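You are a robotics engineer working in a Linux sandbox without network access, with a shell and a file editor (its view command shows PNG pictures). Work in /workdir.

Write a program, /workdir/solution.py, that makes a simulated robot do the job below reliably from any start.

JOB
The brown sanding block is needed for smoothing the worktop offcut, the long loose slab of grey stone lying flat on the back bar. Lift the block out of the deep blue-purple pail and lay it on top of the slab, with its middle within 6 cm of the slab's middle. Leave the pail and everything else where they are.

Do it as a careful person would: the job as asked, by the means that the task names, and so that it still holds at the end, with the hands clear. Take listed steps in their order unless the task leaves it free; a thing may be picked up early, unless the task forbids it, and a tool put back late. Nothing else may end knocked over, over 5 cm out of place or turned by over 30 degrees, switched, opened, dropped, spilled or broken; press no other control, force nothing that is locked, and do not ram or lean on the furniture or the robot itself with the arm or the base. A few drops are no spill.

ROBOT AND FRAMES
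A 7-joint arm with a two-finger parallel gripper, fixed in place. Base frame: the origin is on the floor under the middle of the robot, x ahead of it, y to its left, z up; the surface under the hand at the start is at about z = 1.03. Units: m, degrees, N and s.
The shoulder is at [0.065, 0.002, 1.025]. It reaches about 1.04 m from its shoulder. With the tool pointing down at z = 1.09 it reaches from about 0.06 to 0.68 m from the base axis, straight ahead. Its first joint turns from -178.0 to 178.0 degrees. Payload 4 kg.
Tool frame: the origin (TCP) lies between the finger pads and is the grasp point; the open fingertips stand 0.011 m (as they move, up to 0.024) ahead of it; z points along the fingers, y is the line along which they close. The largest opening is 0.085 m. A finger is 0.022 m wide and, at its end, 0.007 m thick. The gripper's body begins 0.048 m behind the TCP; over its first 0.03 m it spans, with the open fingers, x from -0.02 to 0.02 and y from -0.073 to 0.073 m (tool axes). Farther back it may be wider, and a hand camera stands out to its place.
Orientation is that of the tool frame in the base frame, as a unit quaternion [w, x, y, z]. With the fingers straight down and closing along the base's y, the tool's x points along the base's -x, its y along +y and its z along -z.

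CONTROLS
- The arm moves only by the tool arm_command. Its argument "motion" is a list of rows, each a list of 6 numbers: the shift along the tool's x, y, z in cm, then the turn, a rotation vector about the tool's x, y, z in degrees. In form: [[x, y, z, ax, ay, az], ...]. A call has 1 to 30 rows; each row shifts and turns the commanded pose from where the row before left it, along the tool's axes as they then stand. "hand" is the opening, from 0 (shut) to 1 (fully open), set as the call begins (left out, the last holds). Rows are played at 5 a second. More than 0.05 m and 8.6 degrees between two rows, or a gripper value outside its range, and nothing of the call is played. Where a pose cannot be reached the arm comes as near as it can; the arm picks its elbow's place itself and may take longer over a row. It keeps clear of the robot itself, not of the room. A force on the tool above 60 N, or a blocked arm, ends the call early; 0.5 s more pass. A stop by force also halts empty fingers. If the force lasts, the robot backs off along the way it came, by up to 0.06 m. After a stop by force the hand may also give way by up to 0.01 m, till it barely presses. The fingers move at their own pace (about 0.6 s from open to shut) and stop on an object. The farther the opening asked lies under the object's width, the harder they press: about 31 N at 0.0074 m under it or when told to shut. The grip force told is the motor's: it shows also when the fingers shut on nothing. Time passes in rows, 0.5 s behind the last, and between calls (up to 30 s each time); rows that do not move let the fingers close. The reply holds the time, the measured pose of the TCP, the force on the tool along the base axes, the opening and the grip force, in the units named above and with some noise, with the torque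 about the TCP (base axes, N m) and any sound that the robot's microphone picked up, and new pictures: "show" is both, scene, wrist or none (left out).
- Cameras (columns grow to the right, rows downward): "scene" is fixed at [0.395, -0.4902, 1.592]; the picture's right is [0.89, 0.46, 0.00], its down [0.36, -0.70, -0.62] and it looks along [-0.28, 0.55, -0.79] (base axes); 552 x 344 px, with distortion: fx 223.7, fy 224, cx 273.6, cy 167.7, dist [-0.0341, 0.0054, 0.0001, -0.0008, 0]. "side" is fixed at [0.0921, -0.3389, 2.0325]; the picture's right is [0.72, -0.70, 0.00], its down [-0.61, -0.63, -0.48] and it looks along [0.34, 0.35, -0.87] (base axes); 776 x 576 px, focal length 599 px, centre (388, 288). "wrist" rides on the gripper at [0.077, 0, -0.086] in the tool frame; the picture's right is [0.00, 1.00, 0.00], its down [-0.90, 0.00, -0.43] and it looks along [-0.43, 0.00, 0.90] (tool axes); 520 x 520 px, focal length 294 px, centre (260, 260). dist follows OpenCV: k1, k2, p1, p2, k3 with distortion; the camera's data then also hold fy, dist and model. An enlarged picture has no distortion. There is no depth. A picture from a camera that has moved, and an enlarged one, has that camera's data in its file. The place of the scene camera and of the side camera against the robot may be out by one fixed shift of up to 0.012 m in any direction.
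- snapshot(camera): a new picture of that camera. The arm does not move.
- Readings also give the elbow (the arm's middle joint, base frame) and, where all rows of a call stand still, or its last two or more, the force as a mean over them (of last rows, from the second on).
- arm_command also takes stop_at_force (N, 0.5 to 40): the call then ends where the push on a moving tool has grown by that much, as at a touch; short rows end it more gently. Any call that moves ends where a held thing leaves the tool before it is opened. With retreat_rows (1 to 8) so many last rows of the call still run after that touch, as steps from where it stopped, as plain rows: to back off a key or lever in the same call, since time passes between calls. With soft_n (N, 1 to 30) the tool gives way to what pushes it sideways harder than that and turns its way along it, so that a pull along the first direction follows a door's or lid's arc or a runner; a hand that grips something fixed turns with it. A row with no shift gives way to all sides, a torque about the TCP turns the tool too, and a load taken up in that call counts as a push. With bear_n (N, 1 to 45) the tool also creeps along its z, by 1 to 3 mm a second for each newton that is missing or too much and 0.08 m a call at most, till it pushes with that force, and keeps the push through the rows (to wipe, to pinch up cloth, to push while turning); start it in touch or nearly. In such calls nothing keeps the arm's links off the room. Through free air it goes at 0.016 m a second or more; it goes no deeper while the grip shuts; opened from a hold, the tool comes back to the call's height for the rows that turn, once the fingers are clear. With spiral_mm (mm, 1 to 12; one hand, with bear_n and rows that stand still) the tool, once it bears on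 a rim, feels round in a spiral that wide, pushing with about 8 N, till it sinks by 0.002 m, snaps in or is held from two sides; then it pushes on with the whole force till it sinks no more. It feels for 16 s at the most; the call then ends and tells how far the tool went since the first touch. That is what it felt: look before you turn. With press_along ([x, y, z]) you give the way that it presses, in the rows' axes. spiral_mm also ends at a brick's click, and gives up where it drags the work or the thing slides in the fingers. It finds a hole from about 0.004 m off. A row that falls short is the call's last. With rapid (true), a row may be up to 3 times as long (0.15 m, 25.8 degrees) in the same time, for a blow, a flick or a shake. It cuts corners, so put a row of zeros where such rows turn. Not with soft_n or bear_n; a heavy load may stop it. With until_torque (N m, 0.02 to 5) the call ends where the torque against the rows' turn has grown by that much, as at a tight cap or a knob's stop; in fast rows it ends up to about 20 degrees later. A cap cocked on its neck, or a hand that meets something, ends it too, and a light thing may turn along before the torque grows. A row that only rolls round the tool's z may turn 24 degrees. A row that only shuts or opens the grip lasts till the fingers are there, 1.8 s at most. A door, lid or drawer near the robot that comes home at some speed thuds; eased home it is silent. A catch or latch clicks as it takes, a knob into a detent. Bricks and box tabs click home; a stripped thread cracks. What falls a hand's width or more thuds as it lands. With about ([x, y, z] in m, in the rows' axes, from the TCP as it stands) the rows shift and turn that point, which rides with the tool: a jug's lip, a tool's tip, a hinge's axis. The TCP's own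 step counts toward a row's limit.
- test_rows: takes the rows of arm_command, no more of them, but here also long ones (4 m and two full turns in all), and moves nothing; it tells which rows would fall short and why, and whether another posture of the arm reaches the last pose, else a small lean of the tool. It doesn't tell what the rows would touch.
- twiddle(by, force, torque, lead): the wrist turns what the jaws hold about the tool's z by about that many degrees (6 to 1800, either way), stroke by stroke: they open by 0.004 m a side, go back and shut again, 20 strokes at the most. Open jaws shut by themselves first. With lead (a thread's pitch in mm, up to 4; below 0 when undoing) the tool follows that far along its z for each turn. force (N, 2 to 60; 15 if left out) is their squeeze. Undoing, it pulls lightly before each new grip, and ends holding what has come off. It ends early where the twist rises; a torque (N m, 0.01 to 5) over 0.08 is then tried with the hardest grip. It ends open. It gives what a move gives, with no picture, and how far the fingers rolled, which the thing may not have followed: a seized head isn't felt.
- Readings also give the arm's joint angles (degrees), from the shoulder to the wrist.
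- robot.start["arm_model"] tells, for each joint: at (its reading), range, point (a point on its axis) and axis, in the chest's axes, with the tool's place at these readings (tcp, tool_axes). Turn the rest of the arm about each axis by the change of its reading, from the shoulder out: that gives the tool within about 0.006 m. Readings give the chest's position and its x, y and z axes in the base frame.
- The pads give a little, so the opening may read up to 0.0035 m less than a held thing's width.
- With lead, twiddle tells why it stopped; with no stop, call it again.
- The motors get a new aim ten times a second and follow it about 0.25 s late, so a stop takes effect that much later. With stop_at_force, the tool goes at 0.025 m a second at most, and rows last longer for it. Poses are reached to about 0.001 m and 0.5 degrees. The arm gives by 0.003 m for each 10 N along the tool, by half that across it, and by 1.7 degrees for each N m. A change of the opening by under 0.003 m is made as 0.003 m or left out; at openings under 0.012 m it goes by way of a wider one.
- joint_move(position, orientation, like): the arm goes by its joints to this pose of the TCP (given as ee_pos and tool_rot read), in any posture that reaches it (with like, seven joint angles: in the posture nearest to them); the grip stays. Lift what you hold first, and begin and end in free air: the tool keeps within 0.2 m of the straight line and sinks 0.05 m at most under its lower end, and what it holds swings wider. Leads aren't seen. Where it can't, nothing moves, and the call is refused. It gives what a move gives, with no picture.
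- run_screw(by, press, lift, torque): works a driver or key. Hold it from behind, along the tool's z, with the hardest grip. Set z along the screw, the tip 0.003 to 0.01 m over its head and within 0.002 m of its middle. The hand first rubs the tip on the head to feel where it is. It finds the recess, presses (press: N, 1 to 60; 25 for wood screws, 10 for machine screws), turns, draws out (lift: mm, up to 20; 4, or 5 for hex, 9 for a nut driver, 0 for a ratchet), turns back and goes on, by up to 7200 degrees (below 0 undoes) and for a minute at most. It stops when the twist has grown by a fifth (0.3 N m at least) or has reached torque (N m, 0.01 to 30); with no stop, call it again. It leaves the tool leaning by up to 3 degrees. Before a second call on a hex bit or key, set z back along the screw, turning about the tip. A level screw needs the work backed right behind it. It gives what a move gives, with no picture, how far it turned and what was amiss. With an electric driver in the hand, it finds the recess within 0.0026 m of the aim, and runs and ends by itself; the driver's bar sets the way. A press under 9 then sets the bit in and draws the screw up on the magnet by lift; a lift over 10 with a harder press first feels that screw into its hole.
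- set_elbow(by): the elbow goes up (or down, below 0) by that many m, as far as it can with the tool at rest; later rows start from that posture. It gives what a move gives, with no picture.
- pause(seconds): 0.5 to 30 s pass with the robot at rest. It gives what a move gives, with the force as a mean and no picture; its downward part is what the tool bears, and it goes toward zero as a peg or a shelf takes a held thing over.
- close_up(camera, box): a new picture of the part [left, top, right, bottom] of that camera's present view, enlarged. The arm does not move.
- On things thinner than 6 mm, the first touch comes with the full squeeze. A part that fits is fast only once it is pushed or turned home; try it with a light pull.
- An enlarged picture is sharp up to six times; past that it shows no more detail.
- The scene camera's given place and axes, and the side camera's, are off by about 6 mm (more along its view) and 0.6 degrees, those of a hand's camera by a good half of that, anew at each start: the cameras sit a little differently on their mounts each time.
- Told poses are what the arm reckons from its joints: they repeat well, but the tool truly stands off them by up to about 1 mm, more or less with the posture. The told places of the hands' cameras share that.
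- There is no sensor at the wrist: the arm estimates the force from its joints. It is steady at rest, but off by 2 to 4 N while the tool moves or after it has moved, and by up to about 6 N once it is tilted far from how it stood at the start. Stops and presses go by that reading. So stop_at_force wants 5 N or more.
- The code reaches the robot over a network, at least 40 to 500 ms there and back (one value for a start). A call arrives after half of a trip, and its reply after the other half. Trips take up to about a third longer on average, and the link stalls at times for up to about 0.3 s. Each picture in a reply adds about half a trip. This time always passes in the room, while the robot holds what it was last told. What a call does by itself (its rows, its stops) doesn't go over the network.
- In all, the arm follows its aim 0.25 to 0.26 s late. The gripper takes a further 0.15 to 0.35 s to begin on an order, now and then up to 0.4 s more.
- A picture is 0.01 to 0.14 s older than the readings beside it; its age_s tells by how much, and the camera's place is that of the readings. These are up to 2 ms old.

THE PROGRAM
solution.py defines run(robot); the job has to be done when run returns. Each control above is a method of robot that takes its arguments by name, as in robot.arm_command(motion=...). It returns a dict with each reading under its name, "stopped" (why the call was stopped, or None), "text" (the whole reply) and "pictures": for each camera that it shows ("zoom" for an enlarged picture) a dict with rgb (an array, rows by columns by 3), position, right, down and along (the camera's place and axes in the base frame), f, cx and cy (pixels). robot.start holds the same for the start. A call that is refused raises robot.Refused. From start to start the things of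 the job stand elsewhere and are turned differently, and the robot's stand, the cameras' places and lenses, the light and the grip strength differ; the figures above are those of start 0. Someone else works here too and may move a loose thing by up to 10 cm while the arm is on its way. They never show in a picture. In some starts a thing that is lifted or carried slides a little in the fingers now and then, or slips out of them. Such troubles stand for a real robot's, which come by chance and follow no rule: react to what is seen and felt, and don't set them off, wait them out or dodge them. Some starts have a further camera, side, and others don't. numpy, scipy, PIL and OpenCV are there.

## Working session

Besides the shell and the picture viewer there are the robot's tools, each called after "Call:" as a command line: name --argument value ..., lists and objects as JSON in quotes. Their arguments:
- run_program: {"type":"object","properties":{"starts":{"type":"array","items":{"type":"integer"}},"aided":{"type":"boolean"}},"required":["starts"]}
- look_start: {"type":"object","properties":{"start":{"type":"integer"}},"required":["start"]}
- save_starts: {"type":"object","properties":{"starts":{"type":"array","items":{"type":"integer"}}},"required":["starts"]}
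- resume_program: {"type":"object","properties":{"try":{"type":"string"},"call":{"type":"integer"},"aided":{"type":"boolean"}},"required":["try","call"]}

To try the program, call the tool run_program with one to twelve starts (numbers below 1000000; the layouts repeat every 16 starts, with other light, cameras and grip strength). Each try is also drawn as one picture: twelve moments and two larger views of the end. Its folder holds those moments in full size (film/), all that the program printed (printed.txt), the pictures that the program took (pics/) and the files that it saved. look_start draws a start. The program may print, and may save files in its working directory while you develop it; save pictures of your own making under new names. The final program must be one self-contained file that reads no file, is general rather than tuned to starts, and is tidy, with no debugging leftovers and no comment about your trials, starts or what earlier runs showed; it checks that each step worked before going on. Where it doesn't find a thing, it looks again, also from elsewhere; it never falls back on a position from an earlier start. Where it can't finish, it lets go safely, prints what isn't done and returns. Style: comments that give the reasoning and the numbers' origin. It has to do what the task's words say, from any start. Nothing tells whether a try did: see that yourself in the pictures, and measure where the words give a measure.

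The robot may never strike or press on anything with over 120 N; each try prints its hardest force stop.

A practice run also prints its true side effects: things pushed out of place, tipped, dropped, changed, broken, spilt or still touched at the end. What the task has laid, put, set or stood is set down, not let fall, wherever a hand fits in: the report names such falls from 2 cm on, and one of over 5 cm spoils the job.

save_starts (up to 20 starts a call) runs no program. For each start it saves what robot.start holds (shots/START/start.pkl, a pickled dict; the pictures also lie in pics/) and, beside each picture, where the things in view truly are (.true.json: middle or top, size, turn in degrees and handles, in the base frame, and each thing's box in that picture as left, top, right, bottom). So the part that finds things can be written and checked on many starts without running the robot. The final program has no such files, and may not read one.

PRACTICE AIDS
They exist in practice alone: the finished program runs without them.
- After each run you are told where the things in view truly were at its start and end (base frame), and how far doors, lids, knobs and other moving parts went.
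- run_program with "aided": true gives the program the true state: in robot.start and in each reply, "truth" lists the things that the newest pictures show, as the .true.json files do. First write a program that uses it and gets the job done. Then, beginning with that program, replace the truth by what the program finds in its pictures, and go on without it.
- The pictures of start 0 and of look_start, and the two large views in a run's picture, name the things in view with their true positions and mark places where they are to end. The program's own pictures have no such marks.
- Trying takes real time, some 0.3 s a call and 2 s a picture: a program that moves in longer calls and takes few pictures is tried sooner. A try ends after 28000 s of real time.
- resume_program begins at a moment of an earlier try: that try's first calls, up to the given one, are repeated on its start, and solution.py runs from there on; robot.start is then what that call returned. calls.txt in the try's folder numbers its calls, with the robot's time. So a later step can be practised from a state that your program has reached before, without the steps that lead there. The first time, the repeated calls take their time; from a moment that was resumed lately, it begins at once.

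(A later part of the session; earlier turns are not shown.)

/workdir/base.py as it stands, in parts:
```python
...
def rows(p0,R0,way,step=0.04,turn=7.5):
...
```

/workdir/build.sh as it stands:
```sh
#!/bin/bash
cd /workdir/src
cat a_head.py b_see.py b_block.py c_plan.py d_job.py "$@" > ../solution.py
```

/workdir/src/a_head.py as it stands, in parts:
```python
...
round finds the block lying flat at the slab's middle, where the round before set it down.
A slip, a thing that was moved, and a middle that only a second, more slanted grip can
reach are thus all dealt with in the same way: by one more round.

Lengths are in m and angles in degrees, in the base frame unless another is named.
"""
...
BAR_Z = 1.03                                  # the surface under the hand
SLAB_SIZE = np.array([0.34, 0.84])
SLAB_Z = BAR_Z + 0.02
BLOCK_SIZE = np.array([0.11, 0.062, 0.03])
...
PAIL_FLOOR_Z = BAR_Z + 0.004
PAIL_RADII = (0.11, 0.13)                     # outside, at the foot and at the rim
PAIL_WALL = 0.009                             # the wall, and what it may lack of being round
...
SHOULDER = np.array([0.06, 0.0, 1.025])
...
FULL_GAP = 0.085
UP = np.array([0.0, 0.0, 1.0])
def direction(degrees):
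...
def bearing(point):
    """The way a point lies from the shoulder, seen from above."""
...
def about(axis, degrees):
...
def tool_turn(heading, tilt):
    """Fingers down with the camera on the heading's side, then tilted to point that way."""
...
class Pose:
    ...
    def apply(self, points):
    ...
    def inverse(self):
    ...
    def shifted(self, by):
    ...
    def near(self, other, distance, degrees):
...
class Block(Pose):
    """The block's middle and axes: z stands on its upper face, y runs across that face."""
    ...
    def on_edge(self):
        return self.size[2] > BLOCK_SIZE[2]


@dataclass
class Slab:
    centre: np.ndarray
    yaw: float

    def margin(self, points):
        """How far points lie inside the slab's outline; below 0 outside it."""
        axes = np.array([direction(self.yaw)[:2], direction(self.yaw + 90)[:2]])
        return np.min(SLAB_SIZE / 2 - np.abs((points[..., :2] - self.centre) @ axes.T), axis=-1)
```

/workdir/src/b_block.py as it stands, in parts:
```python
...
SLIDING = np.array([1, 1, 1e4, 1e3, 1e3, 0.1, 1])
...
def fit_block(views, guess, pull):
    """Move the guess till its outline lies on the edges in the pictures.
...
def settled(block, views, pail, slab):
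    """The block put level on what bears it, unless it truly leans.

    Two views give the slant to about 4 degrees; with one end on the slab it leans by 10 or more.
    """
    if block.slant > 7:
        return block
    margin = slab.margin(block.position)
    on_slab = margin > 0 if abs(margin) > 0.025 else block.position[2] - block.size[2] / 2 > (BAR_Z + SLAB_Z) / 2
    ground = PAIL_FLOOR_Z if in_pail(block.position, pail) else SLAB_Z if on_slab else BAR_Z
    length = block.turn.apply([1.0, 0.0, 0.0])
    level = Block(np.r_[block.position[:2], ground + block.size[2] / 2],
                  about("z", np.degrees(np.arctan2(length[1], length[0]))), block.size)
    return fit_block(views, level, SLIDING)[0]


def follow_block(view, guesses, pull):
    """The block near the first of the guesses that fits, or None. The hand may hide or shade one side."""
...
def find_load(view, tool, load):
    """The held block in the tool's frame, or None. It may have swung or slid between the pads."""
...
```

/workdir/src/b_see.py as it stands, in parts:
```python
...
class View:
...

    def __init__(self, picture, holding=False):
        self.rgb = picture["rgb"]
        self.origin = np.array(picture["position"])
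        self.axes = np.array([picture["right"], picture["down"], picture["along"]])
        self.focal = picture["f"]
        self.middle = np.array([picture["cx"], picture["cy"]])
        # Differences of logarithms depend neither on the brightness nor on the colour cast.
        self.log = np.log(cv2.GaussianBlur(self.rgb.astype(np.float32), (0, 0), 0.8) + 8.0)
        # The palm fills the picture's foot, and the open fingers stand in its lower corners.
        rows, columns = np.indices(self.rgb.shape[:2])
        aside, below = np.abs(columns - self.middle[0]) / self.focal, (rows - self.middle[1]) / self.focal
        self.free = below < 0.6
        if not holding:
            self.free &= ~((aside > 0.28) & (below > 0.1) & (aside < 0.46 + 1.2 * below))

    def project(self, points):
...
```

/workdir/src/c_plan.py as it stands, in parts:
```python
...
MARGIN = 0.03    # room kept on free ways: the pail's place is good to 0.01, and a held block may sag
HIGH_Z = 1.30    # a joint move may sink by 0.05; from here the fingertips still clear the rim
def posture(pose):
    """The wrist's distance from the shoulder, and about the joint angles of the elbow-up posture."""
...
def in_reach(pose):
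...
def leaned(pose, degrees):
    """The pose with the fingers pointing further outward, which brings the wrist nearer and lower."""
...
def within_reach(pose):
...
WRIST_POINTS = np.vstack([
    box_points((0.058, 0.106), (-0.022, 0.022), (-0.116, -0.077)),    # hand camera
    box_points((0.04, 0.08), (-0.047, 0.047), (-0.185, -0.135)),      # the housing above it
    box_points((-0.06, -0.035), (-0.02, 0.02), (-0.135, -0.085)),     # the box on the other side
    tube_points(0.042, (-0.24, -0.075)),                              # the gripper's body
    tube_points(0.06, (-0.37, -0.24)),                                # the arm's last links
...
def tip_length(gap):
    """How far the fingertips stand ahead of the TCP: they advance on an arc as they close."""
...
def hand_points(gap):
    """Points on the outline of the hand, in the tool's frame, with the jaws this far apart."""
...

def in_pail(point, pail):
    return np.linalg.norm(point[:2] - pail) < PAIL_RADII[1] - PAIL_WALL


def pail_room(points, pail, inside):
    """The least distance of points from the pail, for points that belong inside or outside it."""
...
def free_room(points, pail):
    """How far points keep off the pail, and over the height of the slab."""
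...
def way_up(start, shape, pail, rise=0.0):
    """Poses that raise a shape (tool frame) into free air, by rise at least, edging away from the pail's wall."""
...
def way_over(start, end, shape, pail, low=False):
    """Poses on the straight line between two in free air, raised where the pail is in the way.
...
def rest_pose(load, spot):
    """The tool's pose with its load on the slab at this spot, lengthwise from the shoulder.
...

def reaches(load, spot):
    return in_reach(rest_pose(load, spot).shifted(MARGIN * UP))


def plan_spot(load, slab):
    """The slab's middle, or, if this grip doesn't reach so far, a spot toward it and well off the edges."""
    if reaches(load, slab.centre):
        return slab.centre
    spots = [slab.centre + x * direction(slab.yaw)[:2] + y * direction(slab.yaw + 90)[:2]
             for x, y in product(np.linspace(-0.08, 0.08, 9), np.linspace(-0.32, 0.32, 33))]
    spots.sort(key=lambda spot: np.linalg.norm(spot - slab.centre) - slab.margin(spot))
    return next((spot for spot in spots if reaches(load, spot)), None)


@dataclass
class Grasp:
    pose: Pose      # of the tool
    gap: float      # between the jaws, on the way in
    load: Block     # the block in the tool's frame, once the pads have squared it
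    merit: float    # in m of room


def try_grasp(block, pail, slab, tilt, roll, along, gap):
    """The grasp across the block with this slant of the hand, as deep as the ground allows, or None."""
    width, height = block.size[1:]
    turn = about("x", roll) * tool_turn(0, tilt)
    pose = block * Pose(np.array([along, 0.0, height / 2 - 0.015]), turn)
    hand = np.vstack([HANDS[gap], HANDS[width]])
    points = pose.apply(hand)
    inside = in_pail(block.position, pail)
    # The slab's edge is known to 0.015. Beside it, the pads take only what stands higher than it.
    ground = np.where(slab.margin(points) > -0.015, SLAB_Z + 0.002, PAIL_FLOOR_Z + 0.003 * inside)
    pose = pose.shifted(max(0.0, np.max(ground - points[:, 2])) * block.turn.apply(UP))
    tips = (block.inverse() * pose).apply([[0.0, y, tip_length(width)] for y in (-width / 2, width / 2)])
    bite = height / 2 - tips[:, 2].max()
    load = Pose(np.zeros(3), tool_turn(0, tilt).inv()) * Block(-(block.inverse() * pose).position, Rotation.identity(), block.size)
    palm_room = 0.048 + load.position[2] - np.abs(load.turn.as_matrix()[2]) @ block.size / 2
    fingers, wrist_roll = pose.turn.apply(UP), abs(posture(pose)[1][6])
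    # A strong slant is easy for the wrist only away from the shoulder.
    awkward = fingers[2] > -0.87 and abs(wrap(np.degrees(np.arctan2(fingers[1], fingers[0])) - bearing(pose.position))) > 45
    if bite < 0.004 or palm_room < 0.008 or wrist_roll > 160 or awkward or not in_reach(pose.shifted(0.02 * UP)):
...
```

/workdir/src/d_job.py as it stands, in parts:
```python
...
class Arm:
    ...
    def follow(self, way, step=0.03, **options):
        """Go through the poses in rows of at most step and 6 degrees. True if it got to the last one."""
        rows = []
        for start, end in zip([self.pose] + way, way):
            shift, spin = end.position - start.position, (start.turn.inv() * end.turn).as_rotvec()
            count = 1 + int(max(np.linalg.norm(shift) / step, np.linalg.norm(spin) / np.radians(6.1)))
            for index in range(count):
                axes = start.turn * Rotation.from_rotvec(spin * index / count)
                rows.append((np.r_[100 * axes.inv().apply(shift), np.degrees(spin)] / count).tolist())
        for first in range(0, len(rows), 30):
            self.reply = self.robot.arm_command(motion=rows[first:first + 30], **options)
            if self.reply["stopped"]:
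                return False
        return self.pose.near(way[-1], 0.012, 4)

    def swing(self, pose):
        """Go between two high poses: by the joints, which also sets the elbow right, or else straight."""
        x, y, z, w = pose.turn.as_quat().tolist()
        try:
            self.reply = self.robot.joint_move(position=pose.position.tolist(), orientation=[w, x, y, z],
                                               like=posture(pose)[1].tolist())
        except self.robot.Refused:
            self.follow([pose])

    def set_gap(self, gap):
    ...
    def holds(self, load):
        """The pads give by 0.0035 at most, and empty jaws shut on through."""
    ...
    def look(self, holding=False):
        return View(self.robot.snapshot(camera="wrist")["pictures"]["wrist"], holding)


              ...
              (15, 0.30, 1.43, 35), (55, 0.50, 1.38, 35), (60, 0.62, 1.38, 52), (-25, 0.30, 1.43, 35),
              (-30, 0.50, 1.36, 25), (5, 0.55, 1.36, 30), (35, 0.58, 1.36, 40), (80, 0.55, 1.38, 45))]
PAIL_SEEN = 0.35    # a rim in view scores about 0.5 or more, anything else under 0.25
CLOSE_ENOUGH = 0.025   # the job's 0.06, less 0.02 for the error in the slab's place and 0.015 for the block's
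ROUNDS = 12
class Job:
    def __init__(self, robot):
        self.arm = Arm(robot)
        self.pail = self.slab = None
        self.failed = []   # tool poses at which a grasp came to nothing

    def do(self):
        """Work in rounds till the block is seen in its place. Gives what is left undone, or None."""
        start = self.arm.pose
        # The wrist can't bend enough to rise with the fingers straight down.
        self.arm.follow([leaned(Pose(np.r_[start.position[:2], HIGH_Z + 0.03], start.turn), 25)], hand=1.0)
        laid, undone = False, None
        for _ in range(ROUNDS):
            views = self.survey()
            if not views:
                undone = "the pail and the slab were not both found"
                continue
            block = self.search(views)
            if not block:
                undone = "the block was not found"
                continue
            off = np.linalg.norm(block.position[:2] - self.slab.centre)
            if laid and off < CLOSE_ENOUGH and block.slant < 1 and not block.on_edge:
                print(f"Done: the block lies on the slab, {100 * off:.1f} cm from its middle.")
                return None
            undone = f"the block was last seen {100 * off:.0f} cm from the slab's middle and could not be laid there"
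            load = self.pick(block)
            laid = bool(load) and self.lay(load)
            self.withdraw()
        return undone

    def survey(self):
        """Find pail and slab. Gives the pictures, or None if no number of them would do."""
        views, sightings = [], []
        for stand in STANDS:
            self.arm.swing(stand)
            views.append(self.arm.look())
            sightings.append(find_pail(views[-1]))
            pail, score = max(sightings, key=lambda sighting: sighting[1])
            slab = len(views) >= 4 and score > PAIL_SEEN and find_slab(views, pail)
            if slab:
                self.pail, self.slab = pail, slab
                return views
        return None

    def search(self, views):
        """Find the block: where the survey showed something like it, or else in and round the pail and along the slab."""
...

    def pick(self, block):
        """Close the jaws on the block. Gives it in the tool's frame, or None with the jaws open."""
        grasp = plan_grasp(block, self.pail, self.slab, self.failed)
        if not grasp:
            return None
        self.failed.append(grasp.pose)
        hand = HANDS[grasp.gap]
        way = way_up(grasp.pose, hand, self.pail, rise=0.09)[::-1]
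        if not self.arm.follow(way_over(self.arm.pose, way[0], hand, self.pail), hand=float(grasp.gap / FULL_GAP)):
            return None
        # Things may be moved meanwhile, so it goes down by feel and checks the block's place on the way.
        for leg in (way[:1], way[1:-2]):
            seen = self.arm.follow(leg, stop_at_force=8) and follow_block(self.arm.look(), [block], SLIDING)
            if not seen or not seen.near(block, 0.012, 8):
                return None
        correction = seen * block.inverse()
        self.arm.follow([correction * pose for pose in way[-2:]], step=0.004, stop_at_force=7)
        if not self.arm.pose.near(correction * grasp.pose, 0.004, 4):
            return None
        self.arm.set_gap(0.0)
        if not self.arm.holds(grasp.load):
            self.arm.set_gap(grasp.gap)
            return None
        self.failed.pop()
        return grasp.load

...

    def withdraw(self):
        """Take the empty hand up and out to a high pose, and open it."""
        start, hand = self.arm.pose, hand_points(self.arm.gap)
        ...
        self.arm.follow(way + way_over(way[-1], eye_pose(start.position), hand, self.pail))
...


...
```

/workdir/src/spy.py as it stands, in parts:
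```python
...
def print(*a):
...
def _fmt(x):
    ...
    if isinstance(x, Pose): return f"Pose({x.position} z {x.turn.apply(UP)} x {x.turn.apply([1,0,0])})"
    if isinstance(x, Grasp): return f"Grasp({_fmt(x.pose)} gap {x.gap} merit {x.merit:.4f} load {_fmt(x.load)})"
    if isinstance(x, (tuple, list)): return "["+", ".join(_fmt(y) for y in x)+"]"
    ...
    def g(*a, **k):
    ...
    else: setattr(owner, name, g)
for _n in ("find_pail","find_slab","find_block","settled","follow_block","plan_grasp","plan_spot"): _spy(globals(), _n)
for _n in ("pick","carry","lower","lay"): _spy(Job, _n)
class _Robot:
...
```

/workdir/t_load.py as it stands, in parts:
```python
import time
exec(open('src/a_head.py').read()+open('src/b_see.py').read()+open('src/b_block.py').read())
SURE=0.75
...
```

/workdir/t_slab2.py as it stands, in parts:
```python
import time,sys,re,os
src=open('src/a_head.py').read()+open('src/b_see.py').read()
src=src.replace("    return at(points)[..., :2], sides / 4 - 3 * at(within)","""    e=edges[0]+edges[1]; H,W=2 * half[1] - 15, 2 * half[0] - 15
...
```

```bash
cd /workdir && mkdir -p old/src2 && cp src/*.py old/src2/ && python3 - <<'E'
import re
def sub(path, old, new, count=1):
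    s=open(path).read()
    assert s.count(old)>=1, (path, old)
    open(path,'w').write(s.replace(old,new,count))

# ---- head
sub('src/a_head.py','''A slip, a thing that was moved, and a middle that only a second, more slanted grip can
reach are thus all dealt with in the same way: by one more round.
''','''A slip, a thing that was moved, and a middle that only a second, more slanted grip can
reach are thus all dealt with in the same way: by one more round. Where the block lies too
tight for the fingers, a round slides it into the open instead.
''')
sub('src/a_head.py','''        return self.size[2] > BLOCK_SIZE[2]
''','''        return self.size[2] > BLOCK_SIZE[2]

    def level_on(self, ground):
        length = self.turn.apply([1.0, 0.0, 0.0])
        return Block(np.r_[self.position[:2], ground + self.size[2] / 2],
                     about("z", np.degrees(np.arctan2(length[1], length[0]))), self.size)
''')
sub('src/a_head.py','''        return np.min(SLAB_SIZE / 2 - np.abs((points[..., :2] - self.centre) @ axes.T), axis=-1)
''','''        return np.min(SLAB_SIZE / 2 - np.abs((points[..., :2] - self.centre) @ axes.T), axis=-1)


def in_pail(point, pail):
    return np.linalg.norm(point[:2] - pail) < PAIL_RADII[1] - PAIL_WALL


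def ground_under(block, pail, slab):
    """The height of what bears the block's middle. Near the slab's edge, the block's own height decides."""
    if in_pail(block.position, pail):
        return PAIL_FLOOR_Z
    margin, underside = slab.margin(block.position), block.position[2] - block.size[2] / 2
    on_slab = margin > 0 if abs(margin) > 0.025 else underside > (BAR_Z + SLAB_Z) / 2
    return SLAB_Z if on_slab else BAR_Z
''')
# ---- view mask
sub('src/b_see.py','def __init__(self, picture, holding=False):','def __init__(self, picture, gap, holding):')
sub('src/b_see.py','''        # The palm fills the picture's foot, and the open fingers stand in its lower corners.
''','''        # The palm fills the picture's foot. From there the fingers taper to their tips, which are
        # 0.125 from the camera; the edges of a held block run right up to them.
''')
sub('src/b_see.py','''            self.free &= ~((aside > 0.28) & (below > 0.1) & (aside < 0.46 + 1.2 * below))
''','''            past_pad = aside - gap / 2 / 0.125
            self.free &= ~((below > 0.07) & (past_pad > -0.03) & (past_pad < 0.12 + 1.2 * below))
''')
sub('src/b_block.py','''    margin = slab.margin(block.position)
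    on_slab = margin > 0 if abs(margin) > 0.025 else block.position[2] - block.size[2] / 2 > (BAR_Z + SLAB_Z) / 2
    ground = PAIL_FLOOR_Z if in_pail(block.position, pail) else SLAB_Z if on_slab else BAR_Z
    length = block.turn.apply([1.0, 0.0, 0.0])
    level = Block(np.r_[block.position[:2], ground + block.size[2] / 2],
                  about("z", np.degrees(np.arctan2(length[1], length[0]))), block.size)
    return fit_block(views, level, SLIDING)[0]
''','''    return fit_block(views, block.level_on(ground_under(block, pail, slab)), SLIDING)[0]
''')
# ---- plan
s=open('src/c_plan.py').read()
s=s.replace('''def in_pail(point, pail):
    return np.linalg.norm(point[:2] - pail) < PAIL_RADII[1] - PAIL_WALL
''','''# The narrow opening leaves 0.006 on either side of the block, twice the close view's error.
NARROW_GAPS = {width: width + 0.012 for width in BLOCK_SIZE[1:]}
HANDS = {gap: hand_points(gap) for gap in (0.0, FULL_GAP, *NARROW_GAPS, *NARROW_GAPS.values())}
''')
s=s[:s.index('def reaches(load, spot):')]+'''def reaches(load, spot):
    pose = rest_pose(load, spot)
    return in_reach(pose.shifted(MARGIN * UP)) and pose.apply(WRIST_POINTS)[:, 2].min() > SLAB_Z + 0.01


def plan_rest(load, slab):
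    """The tool's pose for setting its load down at the slab's middle.

    If this grip doesn't reach so far, it is for a spot toward the middle and well off the edges.
    """
    spots = [slab.centre + x * direction(slab.yaw)[:2] + y * direction(slab.yaw + 90)[:2]
             for x, y in product(np.linspace(-0.08, 0.08, 9), np.linspace(-0.32, 0.32, 33))]
    spots.sort(key=lambda spot: np.linalg.norm(spot - slab.centre) - slab.margin(spot))
    for spot in spots:
        if reaches(load, spot):
            return rest_pose(load, spot)
    # It has swung too far in the jaws to be laid level, so it is put down as it hangs.
    spot = min(spots, key=lambda spot: np.linalg.norm(spot - SHOULDER[:2]))
    return within_reach(Pose(np.r_[spot, SLAB_Z + BLOCK_SIZE[0]], tool_turn(bearing(spot), 20)))


def workable(pose):
    """In reach with the last joint off its stops; a slant over 30 degrees only away from the shoulder."""
    fingers = pose.turn.apply(UP)
    outward = fingers @ direction(bearing(pose.position)) > 0.7 * np.linalg.norm(fingers[:2])
    return (in_reach(pose.shifted(0.02 * UP)) and abs(posture(pose)[1][6]) < 160
            and (outward or fingers[2] < -0.86))


def way_in_room(pose, hand, pail):
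    """The least room that the hand has on its way to this pose."""
    inside = in_pail(pose.position, pail)
    return min(pail_room(stage.apply(hand), pail, inside) for stage in way_up(pose, hand, pail))


@dataclass
class Grasp:
    pose: Pose      # of the tool
    gap: float      # between the jaws, on the way in
    load: Block     # the block in the tool's frame
    merit: float    # in m of room
    sound: bool     # clear of the pail by more than its place is in doubt, and with half of the pads on the block


def try_grasp(block, pail, slab, half_turn, tilt, along, gap):
    """The grasp across the block with the hand set this way, as deep as the ground allows, or None."""
    block = block * Block(np.zeros(3), about("z", half_turn), block.size)
    width, height = block.size[1:]
    pose = block * Pose(np.array([along, 0.0, height / 2 - 0.015]), tool_turn(0, tilt))
    hand = np.vstack([HANDS[gap], HANDS[width]])
    points = pose.apply(hand)
    inside = in_pail(block.position, pail)
    # The slab's edge is known to 0.015. Beside it, the pads take only what stands higher than it.
    ground = np.where(slab.margin(points) > -0.015, SLAB_Z + 0.002, PAIL_FLOOR_Z + 0.003 * inside)
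    pose = pose.shifted(max(0.0, np.max(ground - points[:, 2])) * block.turn.apply(UP))
    bite = height / 2 - (block.inverse() * pose).apply(tip_length(width) * UP)[2]
    load = pose.inverse() * block
    palm_room = 0.048 + load.points[:, 2].min()
    if bite < 0.004 or palm_room < 0.008 or not workable(pose):
        return None
    room = pail_room(pose.apply(hand), pail, inside)
    # Room and a deep bite count most. Next comes reaching the goal in one go, if possible with
    # some to spare for a slide in the jaws. The rest prefers a grip at the middle, wide open,
    # and turned as the wrist likes it.
    beyond = slab.centre + 0.04 * direction(bearing(slab.centre))[:2]
    merit = min(room, 0.025) + 0.5 * min(bite, 0.02)
    if not block.on_edge:
        merit += 0.005 * reaches(load, slab.centre) + 0.002 * reaches(load, beyond)
    merit -= 0.05 * abs(along) + 0.003 * (gap < FULL_GAP)
    merit -= 2e-5 * abs(tilt - 10) + 1e-4 * max(abs(posture(pose)[1][6]) - 70, 0)
    return Grasp(pose, gap, load, merit, room > 0.008 and bite > 0.012)


def plan_grasp(block, pail, slab, failed):
    """The best grasp that has a way in past the pail, or None. One like a failed one counts for less."""
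    grasps = []
    for setting in product((0, 180), (-15, -7, 0, 6, 12, 18, 25, 32, 40, 48, 55),
                           block.size[0] * np.array([0.0, -0.11, 0.11, -0.23, 0.23]),
                           (FULL_GAP, NARROW_GAPS[block.size[1]])):
        grasp = try_grasp(block, pail, slab, *setting)
        if grasp:
            failures = sum(grasp.pose.near(pose, 0.015, 12) for pose in failed)
            grasps.append(replace(grasp, merit=grasp.merit - 0.004 * failures, sound=grasp.sound and failures < 2))
    open_ones = []
    for grasp in sorted(grasps, key=lambda grasp: (grasp.sound, grasp.merit))[-12:]:
        room = way_in_room(grasp.pose, HANDS[grasp.gap], pail)
        if room > 0:
            open_ones.append(replace(grasp, merit=grasp.merit + min(room, 0.025)))
    return max(open_ones, key=lambda grasp: (grasp.sound, grasp.merit), default=None)


def plan_press(block, pail):
    """The tool's pose with its shut fingertips on the block's top, leaning away from the pail's wall, or None."""
    inside = in_pail(block.position, pail)
    presses = []
    for heading, tilt, roll, (along, across) in product(
            range(-120, 121, 30), (0, 12, 25, 40, 55), (0, -10, 10, -20, 20),
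            ((0, 0), (-0.25, 0), (0.25, 0), (0, -0.2), (0, 0.2))):
        turn = about("z", bearing(block.position) + heading) * about("x", roll) * tool_turn(0, tilt)
        pose = Pose(block.apply(block.size * [along, across, 0.5]), turn) * Pose(-tip_length(0) * UP, about("z", 0))
        if workable(pose):
            # With room enough, an upright hand on the block's middle is best.
            room = pail_room(pose.apply(HANDS[0]), pail, inside)
            effort = 1e-4 * (abs(tilt - 12) + abs(roll)) + 2e-5 * abs(heading) + 0.01 * abs(along + across)
            presses.append((min(room, 0.02) - effort, pose))
    presses.sort(key=lambda press: -press[0])
    return next((pose for _, pose in presses[:8] if way_in_room(pose, HANDS[0], pail) > 0.003), None)


def plan_slide(block, press, pail, slab):
    """The shift that draws the pressed block to where it can best be grasped, or None."""
    inside, ground = in_pail(block.position, pail), ground_under(block, pail, slab)
    points, hand = block.points, press.apply(HANDS[0])
    along = (slab.centre - pail) / np.linalg.norm(slab.centre - pail)

    def rooms(shift):
        """How far block and hand keep off the pail, and the block off the slab's edge and the bar's."""
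        margins = slab.margin(points + shift)
        # The bar is at least as wide as the pail's foot, from there to the slab.
        aside = abs(((block.position + shift)[:2] - pail) @ [along[1], -along[0]])
        return np.array([pail_room(points + shift, pail, inside), pail_room(hand + shift, pail, inside),
                         margins.min() if ground == SLAB_Z else -margins.max(), PAIL_RADII[0] - aside])

    least = np.minimum(rooms(np.zeros(3)) - 0.002, 0.008)
    choices = []
    for length, heading in product((0.02, 0.035, 0.05, 0.07, 0.1, 0.14), range(0, 360, 15)):
        shift = length * direction(heading)
        if workable(press.shifted(shift)) and all((rooms(share * shift) >= least).all() for share in (0.3, 0.6, 1)):
            there = block.level_on(ground).shifted(shift)
            grasps = (try_grasp(there, pail, slab, half_turn, tilt, 0.0, FULL_GAP)
                      for half_turn, tilt in product((0, 180), (0, 12, 25, 40)))
            choices += [(grasp.merit - 0.1 * length, shift) for grasp in grasps if grasp]
    return max(choices, key=lambda choice: choice[0])[1] if choices else None
'''
open('src/c_plan.py','w').write(s)

# ---- job
s=open('src/d_job.py').read()
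s=s.replace('''            self.reply = self.robot.arm_command(motion=rows[first:first + 30], **options)
            if self.reply["stopped"]:
''','''            try:
                self.reply = self.robot.arm_command(motion=rows[first:first + 30], **options)
            except self.robot.Refused:
                return False
            if self.reply["stopped"]:
''')
s=s.replace('["wrist"], holding)','["wrist"], self.gap, holding)')
s=s.replace('(80, 0.55, 1.38, 45)','(70, 0.50, 1.38, 45)')
s=s[:s.index('    def do(self):')]+'''    def do(self):
        """Work in rounds till the block is seen in its place. Gives what is left undone, or None."""
        start = self.arm.pose
        # The wrist can't bend enough to rise with the fingers straight down.
        self.arm.follow([leaned(Pose(np.r_[start.position[:2], HIGH_Z + 0.03], start.turn), 25)], hand=1.0)
        laid, blind_rounds = False, 0
        for _ in range(ROUNDS):
            views = self.survey()
            block = views and self.search(views)
            blind_rounds = 0 if block else blind_rounds + 1
            if blind_rounds == 3:
                return "the block was not found" if views else "the pail and the slab were not both found"
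            if not block:
                continue
            off = np.linalg.norm(block.position[:2] - self.slab.centre)
            if laid and off < CLOSE_ENOUGH and block.slant < 1 and not block.on_edge:
                print(f"Done: the block lies on the slab, {100 * off:.1f} cm from its middle.")
                return None
            laid = False
            grasp = plan_grasp(block, self.pail, self.slab, self.failed)
            slid = not (grasp and grasp.sound) and self.slide(block)
            if grasp and not slid:
                laid = self.pick(block, grasp) and self.lay(grasp)
            self.withdraw()
        return "the block was not seen to lie at the slab's middle"

'''+s[s.index('    def survey(self):'):s.index('    def pick(self, block):')]+'''    def approach(self, block, pose, gap):
        """Bring the hand to just over a pose at the block.

        Gives that pose as a close look corrects it, or None if the block has been moved or something is in the way.
        """
        way = way_up(pose, HANDS[gap], self.pail, rise=0.09)[::-1]
        if not self.arm.follow(way_over(self.arm.pose, way[0], HANDS[gap], self.pail), hand=float(gap / FULL_GAP)):
            return None
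        for leg in (way[:1], way[1:-2]):
            seen = self.arm.follow(leg, stop_at_force=8) and follow_block(self.arm.look(), [block], SLIDING)
            if not seen or not seen.near(block, 0.012, 8):
                return None
        correction = seen * block.inverse()
        return correction * pose if self.arm.follow([correction * way[-2]], stop_at_force=8) else None

    def slide(self, block):
        """Draw the block into the open with the fingertips on its top. False if there is no way to."""
        press = plan_press(block, self.pail)
        shift = press and plan_slide(block, press, self.pail, self.slab)
        if shift is None or sum(press.near(pose, 0.015, 12) for pose in self.failed) >= 2:
            return False
        self.failed.append(press)
        press = self.approach(block, press, 0.0)
        # The top's height is known to 0.01; a touch further off is a touch on something else.
        if press and self.arm.touch(press.shifted(-0.012 * UP)) and self.arm.pose.near(press, 0.015, 6):
            # The pads grip the block better than the block grips the ground, so 6 N will do.
            self.arm.follow([self.arm.pose.shifted(shift)], step=0.003, bear_n=6,
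                            press_along=press.turn.inv().apply(-UP).tolist())
        return True

    def pick(self, block, grasp):
        """Close the jaws on the block. True if they hold it; else they are left open."""
        pose = self.approach(block, grasp.pose, grasp.gap)
        if pose:
            self.arm.follow([pose], step=0.004, stop_at_force=7)
            if self.arm.pose.near(pose, 0.004, 4):
                self.arm.set_gap(0.0)
                if self.arm.holds(grasp.load):
                    return True
                self.arm.set_gap(grasp.gap)
        self.failed.append(grasp.pose)
        return False

    def lay(self, grasp):
        """Carry the held block to the slab and let go of it there. True if it was set down flat."""
        load = self.carry(grasp)
        if not load:
            return False
        flat = self.lower(load) and (self.arm.pose * load).slant < 10
        self.arm.set_gap(grasp.gap if in_pail(self.arm.pose.position, self.pail) else FULL_GAP)
        return flat

    def carry(self, grasp):
        """Bring the block to just over its spot. Gives it as it then sits in the jaws, or None if it slipped out."""
        load = grasp.load
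        for _ in range(8):
            shape = np.vstack([HANDS[load.size[1]], load.points])
            tool, goal = self.arm.pose, plan_rest(load, self.slab)
            goal = goal.shifted((SLAB_Z + MARGIN - goal.apply(shape)[:, 2].min()) * UP)
            if tool.near(goal, 0.012, 4):
                return load
            if free_room(tool.apply(shape), self.pail) < MARGIN / 2:
                self.arm.follow(way_up(tool, shape, self.pail)[1:], step=0.021)
            else:
                self.arm.follow(way_over(tool, goal, shape, self.pail, low=True))
            if not self.arm.holds(load):
                return None
            load = find_load(self.arm.look(holding=True), self.arm.pose, load) or load
        # The arm doesn't get there with this grip, so the block goes back to where it was taken.
        self.failed.append(grasp.pose)
        way = way_up(grasp.pose, shape, self.pail)[:0:-1]
        self.arm.follow(way_over(self.arm.pose, way[0], shape, self.pail) + way, stop_at_force=8)
        return load

    def lower(self, load):
        """Go down by feel till the held block bears on something. True if it does."""
        def underside():
            return (self.arm.pose * load).points[:, 2].min()

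        bottom = self.arm.pose.shifted((BAR_Z - 0.015 - underside()) * UP)
        last = np.inf
        # The force reading wanders by up to 4 N, so a stop above the slab counts only if it comes twice.
        for _ in range(5):
            if not self.arm.touch(bottom) or not self.arm.holds(load):
                break
            if underside() < SLAB_Z + 0.004 or last - underside() < 0.002:
                return True
            last = underside()
        return False

'''+s[s.index('    def withdraw(self):'):]
s=s.replace('''    def swing(self, pose):''','''    def touch(self, limit):
        """Go toward a pose at 0.01 a second. True if something was met on the way."""
        self.follow([limit], step=0.002, stop_at_force=6)
        return bool(self.reply["stopped"])

    def swing(self, pose):''')
s=s.replace("self.failed = []   # tool poses at which a grasp came to nothing","self.failed = []   # tool poses that were tried without getting the block away")
open('src/d_job.py','w').write(s)
sub('src/spy.py','"plan_grasp","plan_spot"','"plan_grasp","plan_rest","plan_press","plan_slide"')
sub('src/spy.py','("pick","carry","lower","lay")','("pick","carry","lower","lay","slide","approach")')
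sub('src/spy.py','merit {x.merit:.4f}','merit {x.merit:.4f} sound {x.sound}')
E
./build.sh spy.py && cat > t_plan.py <<'E'
exec(open('solution.py').read().split('# ---- development only')[0])
import time
np.set_printoptions(precision=3, suppress=True, linewidth=200)
def tl(p):
    f=p.turn.apply(UP); x=p.turn.apply([1,0,0]); return f"pos {p.position} lean {np.degrees(np.arccos(-f[2])):.0f}@{np.degrees(np.arctan2(f[1],f[0])):.0f} cam@{np.degrees(np.arctan2(x[1],x[0])):.0f}"
def case(tag,b,pail,slab):
    print(tag)
    for k in range(4):
        t=time.time(); g=plan_grasp(b,pail,slab,[]); 
        print('   ',b.position, 'grasp', g and (tl(g.pose),g.gap,round(g.merit,4),g.sound, reaches(g.load,slab.centre)), f'{time.time()-t:.1f}s')
        if g and g.sound: return
        t=time.time(); p=plan_press(b,pail); sh=p and plan_slide(b,p,pail,slab)
        print('      press',p and (tl(p), round(way_in_room(p,HANDS[0],pail),3)),'shift',sh,f'{time.time()-t:.1f}s')
        if sh is None: print('   !!!!!! stuck'); return
        b=b.level_on(ground_under(b,pail,slab)).shifted(sh)
if __name__=='__main__':
  for c,s,yaw in (((.459,-.33),(.504,.295),3),((.59,-.064),(.548,.703),5),((.59,-.24),(.63,.36),0)):
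    pail=np.array(c); slab=Slab(np.array(s),yaw)
    for d,y in (((0,0),0),((0,.03),0),((0,.055),0),((0,-.055),0),((.04,0),0),((-.04,0),0),((.055,0),90),((-.055,0),90),((.03,.03),0),((0,0),90),((0,0),50)):
        case(f'in {c} {d} {y}',Block(np.r_[pail+d,1.049],about('z',y),BLOCK_SIZE),pail,slab)
E
python3 t_plan.py
```

```text
in (0.459, -0.33) (0, 0) 0
    [ 0.459 -0.33   1.049] grasp ('pos [ 0.447 -0.33   1.057] lean 6@-0 cam@0', 0.085, np.float64(0.0663), True, np.True_) 0.2s
in (0.459, -0.33) (0, 0.03) 0
    [ 0.459 -0.3    1.049] grasp ('pos [ 0.471 -0.3    1.058] lean 18@-0 cam@0', np.float64(0.074), np.float64(0.0285), np.False_, np.True_) 0.2s
      press ('pos [ 0.454 -0.303  1.087] lean 16@32 cam@-9', np.float64(0.022)) shift [-0.    -0.035  0.   ] 0.2s
    [ 0.459 -0.335  1.049] grasp ('pos [ 0.484 -0.335  1.058] lean 25@-0 cam@0', 0.085, np.float64(0.0635), True, np.True_) 0.2s
in (0.459, -0.33) (0, 0.055) 0
    [ 0.459 -0.275  1.049] grasp None 0.2s
      press ('pos [ 0.453 -0.283  1.086] lean 23@54 cam@-9', np.float64(0.02)) shift [-0.    -0.035  0.   ] 0.2s
    [ 0.459 -0.31   1.049] grasp ('pos [ 0.471 -0.31   1.058] lean 18@-0 cam@0', np.float64(0.074), np.float64(0.048), True, np.True_) 0.2s
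in (0.459, -0.33) (0, -0.055) 0
    [ 0.459 -0.385  1.049] grasp None 0.1s
      press ('pos [ 0.454 -0.375  1.085] lean 27@-64 cam@-39', np.float64(0.021)) shift [0.025 0.043 0.   ] 0.2s
    [ 0.484 -0.342  1.049] grasp ('pos [ 0.484 -0.342  1.058] lean 25@-0 cam@0', np.float64(0.074), np.float64(0.058), True, np.True_) 0.1s
in (0.459, -0.33) (0.04, 0) 0
    [ 0.499 -0.33   1.049] grasp ('pos [ 0.487 -0.33   1.058] lean 25@-0 cam@0', 0.085, np.float64(0.0618), True, np.True_) 0.1s
in (0.459, -0.33) (-0.04, 0) 0
    [ 0.419 -0.33   1.049] grasp ('pos [ 0.444 -0.33   1.057] lean 6@-0 cam@0', 0.085, np.float64(0.0657), True, np.True_) 0.2s
in (0.459, -0.33) (0.055, 0) 90
    [ 0.514 -0.33   1.049] grasp None 0.2s
      press ('pos [ 0.492 -0.329  1.086] lean 25@-6 cam@-6', np.float64(0.021)) shift [-0.025 -0.025  0.   ] 0.2s
    [ 0.489 -0.355  1.049] grasp ('pos [ 0.489 -0.343  1.058] lean 18@-90 cam@-90', np.float64(0.074), np.float64(0.0282), np.False_, np.True_) 0.1s
      press ('pos [ 0.481 -0.348  1.086] lean 25@-40 cam@-40', np.float64(0.025)) shift [-0.02  0.    0.  ] 0.2s
    [ 0.469 -0.355  1.049] grasp ('pos [ 0.469 -0.355  1.058] lean 25@-90 cam@-90', np.float64(0.074), np.float64(0.0595), True, np.True_) 0.1s
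in (0.459, -0.33) (-0.055, 0) 90
    [ 0.404 -0.33   1.049] grasp None 0.1s
      press ('pos [ 0.414 -0.325  1.085] lean 27@-154 cam@-129', np.float64(0.021)) shift [ 0.034 -0.009  0.   ] 0.2s
    [ 0.438 -0.339  1.049] grasp ('pos [ 0.438 -0.339  1.058] lean 18@-90 cam@-90', np.float64(0.074), np.float64(0.0449), True, np.True_) 0.1s
in (0.459, -0.33) (0.03, 0.03) 0
    [ 0.489 -0.3    1.049] grasp ('pos [ 0.477 -0.3    1.058] lean 18@-0 cam@0', np.float64(0.074), np.float64(0.0271), np.False_, np.True_) 0.2s
      press ('pos [ 0.48  -0.304  1.086] lean 23@23 cam@-39', np.float64(0.024)) shift [-0.005 -0.019  0.   ] 0.2s
    [ 0.484 -0.319  1.049] grasp ('pos [ 0.484 -0.319  1.058] lean 25@-0 cam@0', np.float64(0.074), np.float64(0.0591), True, np.True_) 0.2s
in (0.459, -0.33) (0, 0) 90
    [ 0.459 -0.33   1.049] grasp ('pos [ 0.459 -0.318  1.057] lean 6@-90 cam@-90', 0.085, np.float64(0.0663), True, np.True_) 0.1s
in (0.459, -0.33) (0, 0) 50
    [ 0.459 -0.33   1.049] grasp ('pos [ 0.451 -0.339  1.057] lean 6@50 cam@50', 0.085, np.float64(0.0639), True, np.True_) 0.2s
in (0.59, -0.064) (0, 0) 0
    [ 0.59  -0.064  1.049] grasp ('pos [ 0.578 -0.064  1.057] lean 6@-0 cam@0', 0.085, np.float64(0.0593), True, np.False_) 0.1s
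in (0.59, -0.064) (0, 0.03) 0
    [ 0.59  -0.034  1.049] grasp ('pos [ 0.602 -0.034  1.058] lean 18@-0 cam@0', np.float64(0.074), np.float64(0.0215), np.False_, np.False_) 0.1s
      press ('pos [ 0.585 -0.038  1.087] lean 16@36 cam@-6', np.float64(0.024)) shift [-0.    -0.035  0.   ] 0.2s
    [ 0.59  -0.069  1.049] grasp ('pos [ 0.615 -0.069  1.058] lean 25@-0 cam@0', 0.085, np.float64(0.0565), True, np.False_) 0.1s
in (0.59, -0.064) (0, 0.055) 0
    [ 0.59  -0.009  1.049] grasp None 0.1s
      press ('pos [ 0.585 -0.017  1.086] lean 23@57 cam@-5', np.float64(0.023)) shift [-0.    -0.035  0.   ] 0.2s
    [ 0.59  -0.044  1.049] grasp ('pos [ 0.602 -0.044  1.058] lean 18@-0 cam@0', np.float64(0.074), np.float64(0.041), True, np.False_) 0.1s
in (0.59, -0.064) (0, -0.055) 0
    [ 0.59  -0.119  1.049] grasp None 0.1s
      press ('pos [ 0.585 -0.109  1.085] lean 27@-63 cam@-38', np.float64(0.02)) shift [0.025 0.043 0.   ] 0.2s
    [ 0.615 -0.076  1.049] grasp ('pos [ 0.615 -0.076  1.058] lean 25@-0 cam@0', np.float64(0.074), np.float64(0.051), True, np.False_) 0.1s
in (0.59, -0.064) (0.04, 0) 0
    [ 0.63  -0.064  1.049] grasp ('pos [ 0.618 -0.064  1.058] lean 25@-0 cam@0', 0.085, np.float64(0.0548), True, np.False_) 0.1s
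in (0.59, -0.064) (-0.04, 0) 0
    [ 0.55  -0.064  1.049] grasp ('pos [ 0.575 -0.064  1.057] lean 6@-0 cam@0', 0.085, np.float64(0.0587), True, np.False_) 0.1s
in (0.59, -0.064) (0.055, 0) 90
    [ 0.645 -0.064  1.049] grasp None 0.2s
      press ('pos [ 0.623 -0.063  1.086] lean 25@-6 cam@-6', np.float64(0.021)) shift [-0.025 -0.025  0.   ] 0.2s
    [ 0.62  -0.089  1.049] grasp ('pos [ 0.62  -0.077  1.058] lean 18@-90 cam@-90', np.float64(0.074), np.float64(0.019), np.False_, np.False_) 0.2s
      press ('pos [ 0.61  -0.087  1.086] lean 25@-9 cam@-9', np.float64(0.021)) shift [-0.01   0.017  0.   ] 0.2s
    [ 0.61  -0.071  1.049] grasp ('pos [ 0.61  -0.071  1.058] lean 18@-90 cam@-90', np.float64(0.074), np.float64(0.0362), True, np.False_) 0.2s
in (0.59, -0.064) (-0.055, 0) 90
    [ 0.535 -0.064  1.049] grasp None 0.2s
      press ('pos [ 0.55  -0.061  1.088] lean 10@-128 cam@-38', np.float64(0.02)) shift [0.035 0.    0.   ] 0.2s
    [ 0.57  -0.064  1.049] grasp ('pos [ 0.57  -0.076  1.058] lean 18@-90 cam@-90', np.float64(0.074), np.float64(0.0387), True, np.False_) 0.2s
in (0.59, -0.064) (0.03, 0.03) 0
    [ 0.62  -0.034  1.049] grasp ('pos [ 0.608 -0.034  1.058] lean 18@-0 cam@0', np.float64(0.074), np.float64(0.0201), np.False_, np.False_) 0.1s
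      press ('pos [ 0.611 -0.039  1.086] lean 25@27 cam@27', np.float64(0.02)) shift [-0.005 -0.019  0.   ] 0.2s
    [ 0.615 -0.053  1.049] grasp ('pos [ 0.615 -0.053  1.058] lean 25@-0 cam@0', np.float64(0.074), np.float64(0.0521), True, np.False_) 0.1s
in (0.59, -0.064) (0, 0) 90
    [ 0.59  -0.064  1.049] grasp ('pos [ 0.59  -0.052  1.057] lean 6@-90 cam@-90', 0.085, np.float64(0.0575), True, np.False_) 0.2s
in (0.59, -0.064) (0, 0) 50
    [ 0.59  -0.064  1.049] grasp ('pos [ 0.582 -0.073  1.057] lean 6@50 cam@50', 0.085, np.float64(0.0593), True, np.False_) 0.2s
in (0.59, -0.24) (0, 0) 0
    [ 0.59  -0.24   1.049] grasp ('pos [ 0.615 -0.24   1.058] lean 25@-0 cam@0', 0.085, np.float64(0.0654), True, np.True_) 0.2s
in (0.59, -0.24) (0, 0.03) 0
    [ 0.59  -0.21   1.049] grasp ('pos [ 0.602 -0.21   1.058] lean 18@-0 cam@0', np.float64(0.074), np.float64(0.0265), np.False_, np.True_) 0.2s
      press ('pos [ 0.586 -0.215  1.087] lean 16@48 cam@6', np.float64(0.026)) shift [-0.    -0.035  0.   ] 0.2s
    [ 0.59  -0.245  1.049] grasp ('pos [ 0.615 -0.245  1.058] lean 25@-0 cam@0', 0.085, np.float64(0.0635), True, np.True_) 0.1s
in (0.59, -0.24) (0, 0.055) 0
    [ 0.59  -0.185  1.049] grasp None 0.1s
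      press ('pos [ 0.587 -0.194  1.086] lean 23@69 cam@7', np.float64(0.019)) shift [-0.   -0.05  0.  ] 0.2s
    [ 0.59  -0.235  1.049] grasp ('pos [ 0.615 -0.235  1.058] lean 25@-0 cam@0', 0.085, np.float64(0.0635), True, np.True_) 0.1s
in (0.59, -0.24) (0, -0.055) 0
    [ 0.59  -0.295  1.049] grasp None 0.1s
      press ('pos [ 0.585 -0.287  1.086] lean 23@-57 cam@5', np.float64(0.023)) shift [0.018 0.03  0.   ] 0.2s
    [ 0.607 -0.265  1.049] grasp ('pos [ 0.607 -0.265  1.058] lean 25@-0 cam@0', np.float64(0.074), np.float64(0.0355), True, np.True_) 0.2s
in (0.59, -0.24) (0.04, 0) 0
    [ 0.63  -0.24   1.049] grasp ('pos [ 0.618 -0.24   1.058] lean 25@-0 cam@0', 0.085, np.float64(0.0618), True, np.True_) 0.1s
in (0.59, -0.24) (-0.04, 0) 0
    [ 0.55  -0.24   1.049] grasp ('pos [ 0.575 -0.24   1.057] lean 6@-0 cam@0', 0.085, np.float64(0.0587), True, np.False_) 0.2s
in (0.59, -0.24) (0.055, 0) 90
    [ 0.645 -0.24   1.049] grasp None 0.1s
      press ('pos [ 0.636 -0.236  1.086] lean 23@-24 cam@-86', np.float64(0.022)) shift [-0.05  0.    0.  ] 0.2s
    [ 0.595 -0.24   1.049] grasp ('pos [ 0.595 -0.265  1.058] lean 25@-90 cam@-90', 0.085, np.float64(0.0629), True, np.True_) 0.2s
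in (0.59, -0.24) (-0.055, 0) 90
    [ 0.535 -0.24   1.049] grasp None 0.2s
      press ('pos [ 0.551 -0.238  1.088] lean 10@-147 cam@-57', np.float64(0.025)) shift [0.025 0.025 0.   ] 0.2s
    [ 0.56  -0.215  1.049] grasp ('pos [ 0.56  -0.227  1.058] lean 18@90 cam@90', np.float64(0.074), np.float64(0.0229), np.False_, np.True_) 0.2s
      press ('pos [ 0.56  -0.219  1.088] lean 10@97 cam@7', np.float64(0.025)) shift [ 0.019 -0.005  0.   ] 0.2s
    [ 0.579 -0.22   1.049] grasp ('pos [ 0.579 -0.233  1.058] lean 18@90 cam@90', 0.085, np.float64(0.0508), True, np.True_) 0.2s
in (0.59, -0.24) (0.03, 0.03) 0
    [ 0.62  -0.21   1.049] grasp ('pos [ 0.608 -0.21   1.058] lean 18@-0 cam@0', np.float64(0.074), np.float64(0.0271), np.False_, np.True_) 0.2s
      press ('pos [ 0.612 -0.216  1.086] lean 25@39 cam@39', np.float64(0.021)) shift [-0.005 -0.019  0.   ] 0.2s
    [ 0.615 -0.229  1.049] grasp ('pos [ 0.615 -0.229  1.058] lean 25@-0 cam@0', np.float64(0.074), np.float64(0.0591), True, np.True_) 0.2s
in (0.59, -0.24) (0, 0) 90
    [ 0.59  -0.24   1.049] grasp ('pos [ 0.59  -0.265  1.058] lean 25@-90 cam@-90', 0.085, np.float64(0.0649), True, np.True_) 0.2s
in (0.59, -0.24) (0, 0) 50
    [ 0.59  -0.24   1.049] grasp ('pos [ 0.606 -0.221  1.058] lean 25@50 cam@50', 0.085, np.float64(0.064), True, np.True_) 0.2s
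```

```bash
cd /workdir && cat > t_plan2.py <<'E'
exec(open('t_plan.py').read().split("if __name__")[0])
L=[((.459,-.33),(.504,.295),3),((.49,-.2),(.501,.374),-6),((.54,-.089),(.556,.549),9),((.54,-.163),(.599,.526),3),((.59,-.064),(.548,.703),5),((.59,-.183),(.59,.553),-13),((.482,-.23),(.58,.342),-5),((.59,-.24),(.63,.36),0),((.59,-.072),(.682,.508),1)]
rng=np.random.default_rng(0); n=0; stats={}
import sys
for it in range(260):
    c,s,yaw=L[rng.integers(len(L))]; pail=np.array(c); slab=Slab(np.array(s),yaw)
    u=rng.uniform(0.1,0.3) if rng.random()<.7 else rng.uniform(0.3,np.linalg.norm(slab.centre-pail)+0.05)
    a=(slab.centre-pail)/np.linalg.norm(slab.centre-pail)
    p=pail+u*a+rng.normal(0,0.05)*np.array([a[1],-a[0]])
    size=BLOCK_SIZE[[[0,1,2],[0,2,1],[1,2,0]][rng.choice(3,p=[.8,.15,.05])]]
    b=Block(np.r_[p,0],about('z',rng.uniform(-90,90)),size)
    m=slab.margin(b.points)
    if slab.margin(b.position)>0: b=b.level_on(SLAB_Z)
    elif m.max()<0: b=b.level_on(BAR_Z)
    else: continue
    if pail_room(b.points,pail,False)<0: continue
    b0=b; log=[]; res='many'
    for k in range(4):
        g=plan_grasp(b,pail,slab,[])
        if g and g.sound: res=f'ok{k}'; break
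        pr=plan_press(b,pail); sh=pr and plan_slide(b,pr,pail,slab)
        log.append((bool(g),pr and tl(pr),sh))
        if sh is None: res='weak' if g else 'stuck'; break
        b=b.shifted(sh)
    stats[res]=stats.get(res,0)+1
    if res not in('ok0','ok1'):
        l=b0.turn.apply([1,0,0]); print(res,c,s,'block',b0.position,size[2],round(np.degrees(np.arctan2(l[1],l[0]))),'pailroom',round(pail_room(b0.points,pail,False),3),'slab',round(slab.margin(b0.points).max(),3)); [print('     ',x) for x in log]
print(stats)
E
python3 t_plan2.py
```

```text
stuck (0.59, -0.064) (0.548, 0.703) block [0.61  0.699 1.065] 0.03 -37 pailroom 0.591 slab 0.17
      (False, 'pos [0.598 0.683 1.094] lean 55@52 cam@52', None)
stuck (0.59, -0.064) (0.548, 0.703) block [0.634 0.703 1.065] 0.03 -58 pailroom 0.59 slab 0.137
      (False, 'pos [0.621 0.688 1.094] lean 55@51 cam@51', None)
stuck (0.59, -0.064) (0.548, 0.703) block [0.634 0.679 1.065] 0.03 -17 pailroom 0.587 slab 0.149
      (False, 'pos [0.621 0.664 1.094] lean 55@50 cam@50', None)
{'ok0': 172, 'ok1': 18, 'stuck': 3}
```

```bash
cd /workdir && python3 - <<'E'
def sub(path, old, new, count=1):
    s=open(path).read()
    assert s.count(old)>=1, (path, old)
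    open(path,'w').write(s.replace(old,new,count))
sub('src/c_plan.py','''            choices += [(grasp.merit - 0.1 * length, shift) for grasp in grasps if grasp]
''','''            # Where no grasp is to be had yet, nearer the shoulder is better.
            merit = max((grasp.merit for grasp in grasps if grasp), default=-np.linalg.norm(there.position - SHOULDER))
            choices.append((merit - 0.1 * length, shift))
''')
E
cat > src/dev_drop.py <<'E'

_lay=Job.lay; _first=[True]
def _drop(self, grasp):
    if not _first[0]: return _lay(self, grasp)
    _first[0]=False
    arm=self.arm; load=grasp.load
    rng=np.random.default_rng(int(arm.robot.start['pictures']['wrist']['rgb'].sum()))
    shape=np.vstack([HANDS[load.size[1]], load.points])
    mode=rng.choice(MODES); a=np.r_[self.slab.centre-self.pail,0]; far=np.linalg.norm(a); a/=far; b=np.cross(UP,a)
    arm.follow(way_up(arm.pose,shape,self.pail)[1:],step=0.021)
    p=arm.pose; c=(p*load).position; off=np.r_[self.pail-c[:2],0]
    yaw=rng.uniform(-60,60); roll=0; dz=0
    if mode=='in': d=direction(rng.uniform(0,360))*rng.uniform(0.04,0.075)
    if mode=='rim': d=a*rng.uniform(0.1,0.16)+b*rng.normal(0,0.02)
    if mode=='gap': d=a*rng.uniform(0.16,0.22)+b*rng.normal(0,0.03)
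    if mode=='edge': d=a*rng.uniform(0.18,0.35)+b*rng.normal(0,0.03); roll=rng.choice([-1,1])*rng.uniform(55,80); yaw=rng.uniform(-20,20); dz=0.06
    if mode=='far': d=a*far*rng.uniform(0.85,1.0); yaw=rng.uniform(-70,-20); dz=-0.1
    if mode=='inedge': d=direction(rng.uniform(0,360))*rng.uniform(0.0,0.04); roll=rng.choice([-1,1])*rng.uniform(45,70); yaw=rng.uniform(-20,20); dz=0.05
    if arm.holds(load):
        q=Pose(p.position+off+d+(0.01+dz)*UP, about('z',yaw)*about('x',roll)*p.turn)
        if dz>0: arm.follow([within_reach(p.shifted(dz*UP))])
        arm.follow(way_over(arm.pose,within_reach(q),shape,self.pail))
    print('# drop',mode,d,round(yaw),round(roll),arm.pose.position,arm.holds(load))
    arm.set_gap(FULL_GAP); arm.robot.pause(seconds=1)
    return False
Job.lay=_drop
_search=Job.search
def _s(self,views):
    b=_search(self,views); t=self.arm.robot.T.get('sanding block')
    print('# found',b and _fmt(b),'true',t and (t['centre'],t['yaw'],t['tilt'])); return b
Job.search=_s
_sl=Job.slide
def _s2(self,b):
    r=_sl(self,b); print('# slide',r); return r
Job.slide=_s2
MODES=['in','in','rim','rim','gap','edge','far','inedge']
E
./build.sh spy.py dev_drop.py && python3 t_plan2.py
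```

```text
ok2 (0.59, -0.064) (0.548, 0.703) block [0.61  0.699 1.065] 0.03 -37 pailroom 0.591 slab 0.17
      (False, 'pos [0.598 0.683 1.094] lean 55@52 cam@52', array([-0.099, -0.099,  0.   ]))
      (False, 'pos [0.505 0.592 1.102] lean 25@53 cam@53', array([-0.036, -0.135,  0.   ]))
ok2 (0.59, -0.064) (0.548, 0.703) block [0.634 0.703 1.065] 0.03 -58 pailroom 0.59 slab 0.137
      (False, 'pos [0.621 0.688 1.094] lean 55@51 cam@51', array([-0.099, -0.099,  0.   ]))
      (False, 'pos [0.525 0.592 1.098] lean 40@52 cam@52', array([-0.07 , -0.121,  0.   ]))
ok2 (0.59, -0.064) (0.548, 0.703) block [0.634 0.679 1.065] 0.03 -17 pailroom 0.587 slab 0.149
      (False, 'pos [0.621 0.664 1.094] lean 55@50 cam@50', array([-0.099, -0.099,  0.   ]))
      (False, 'pos [0.529 0.572 1.102] lean 25@51 cam@51', array([-0. , -0.1,  0. ]))
{'ok0': 172, 'ok1': 18, 'ok2': 3}
```

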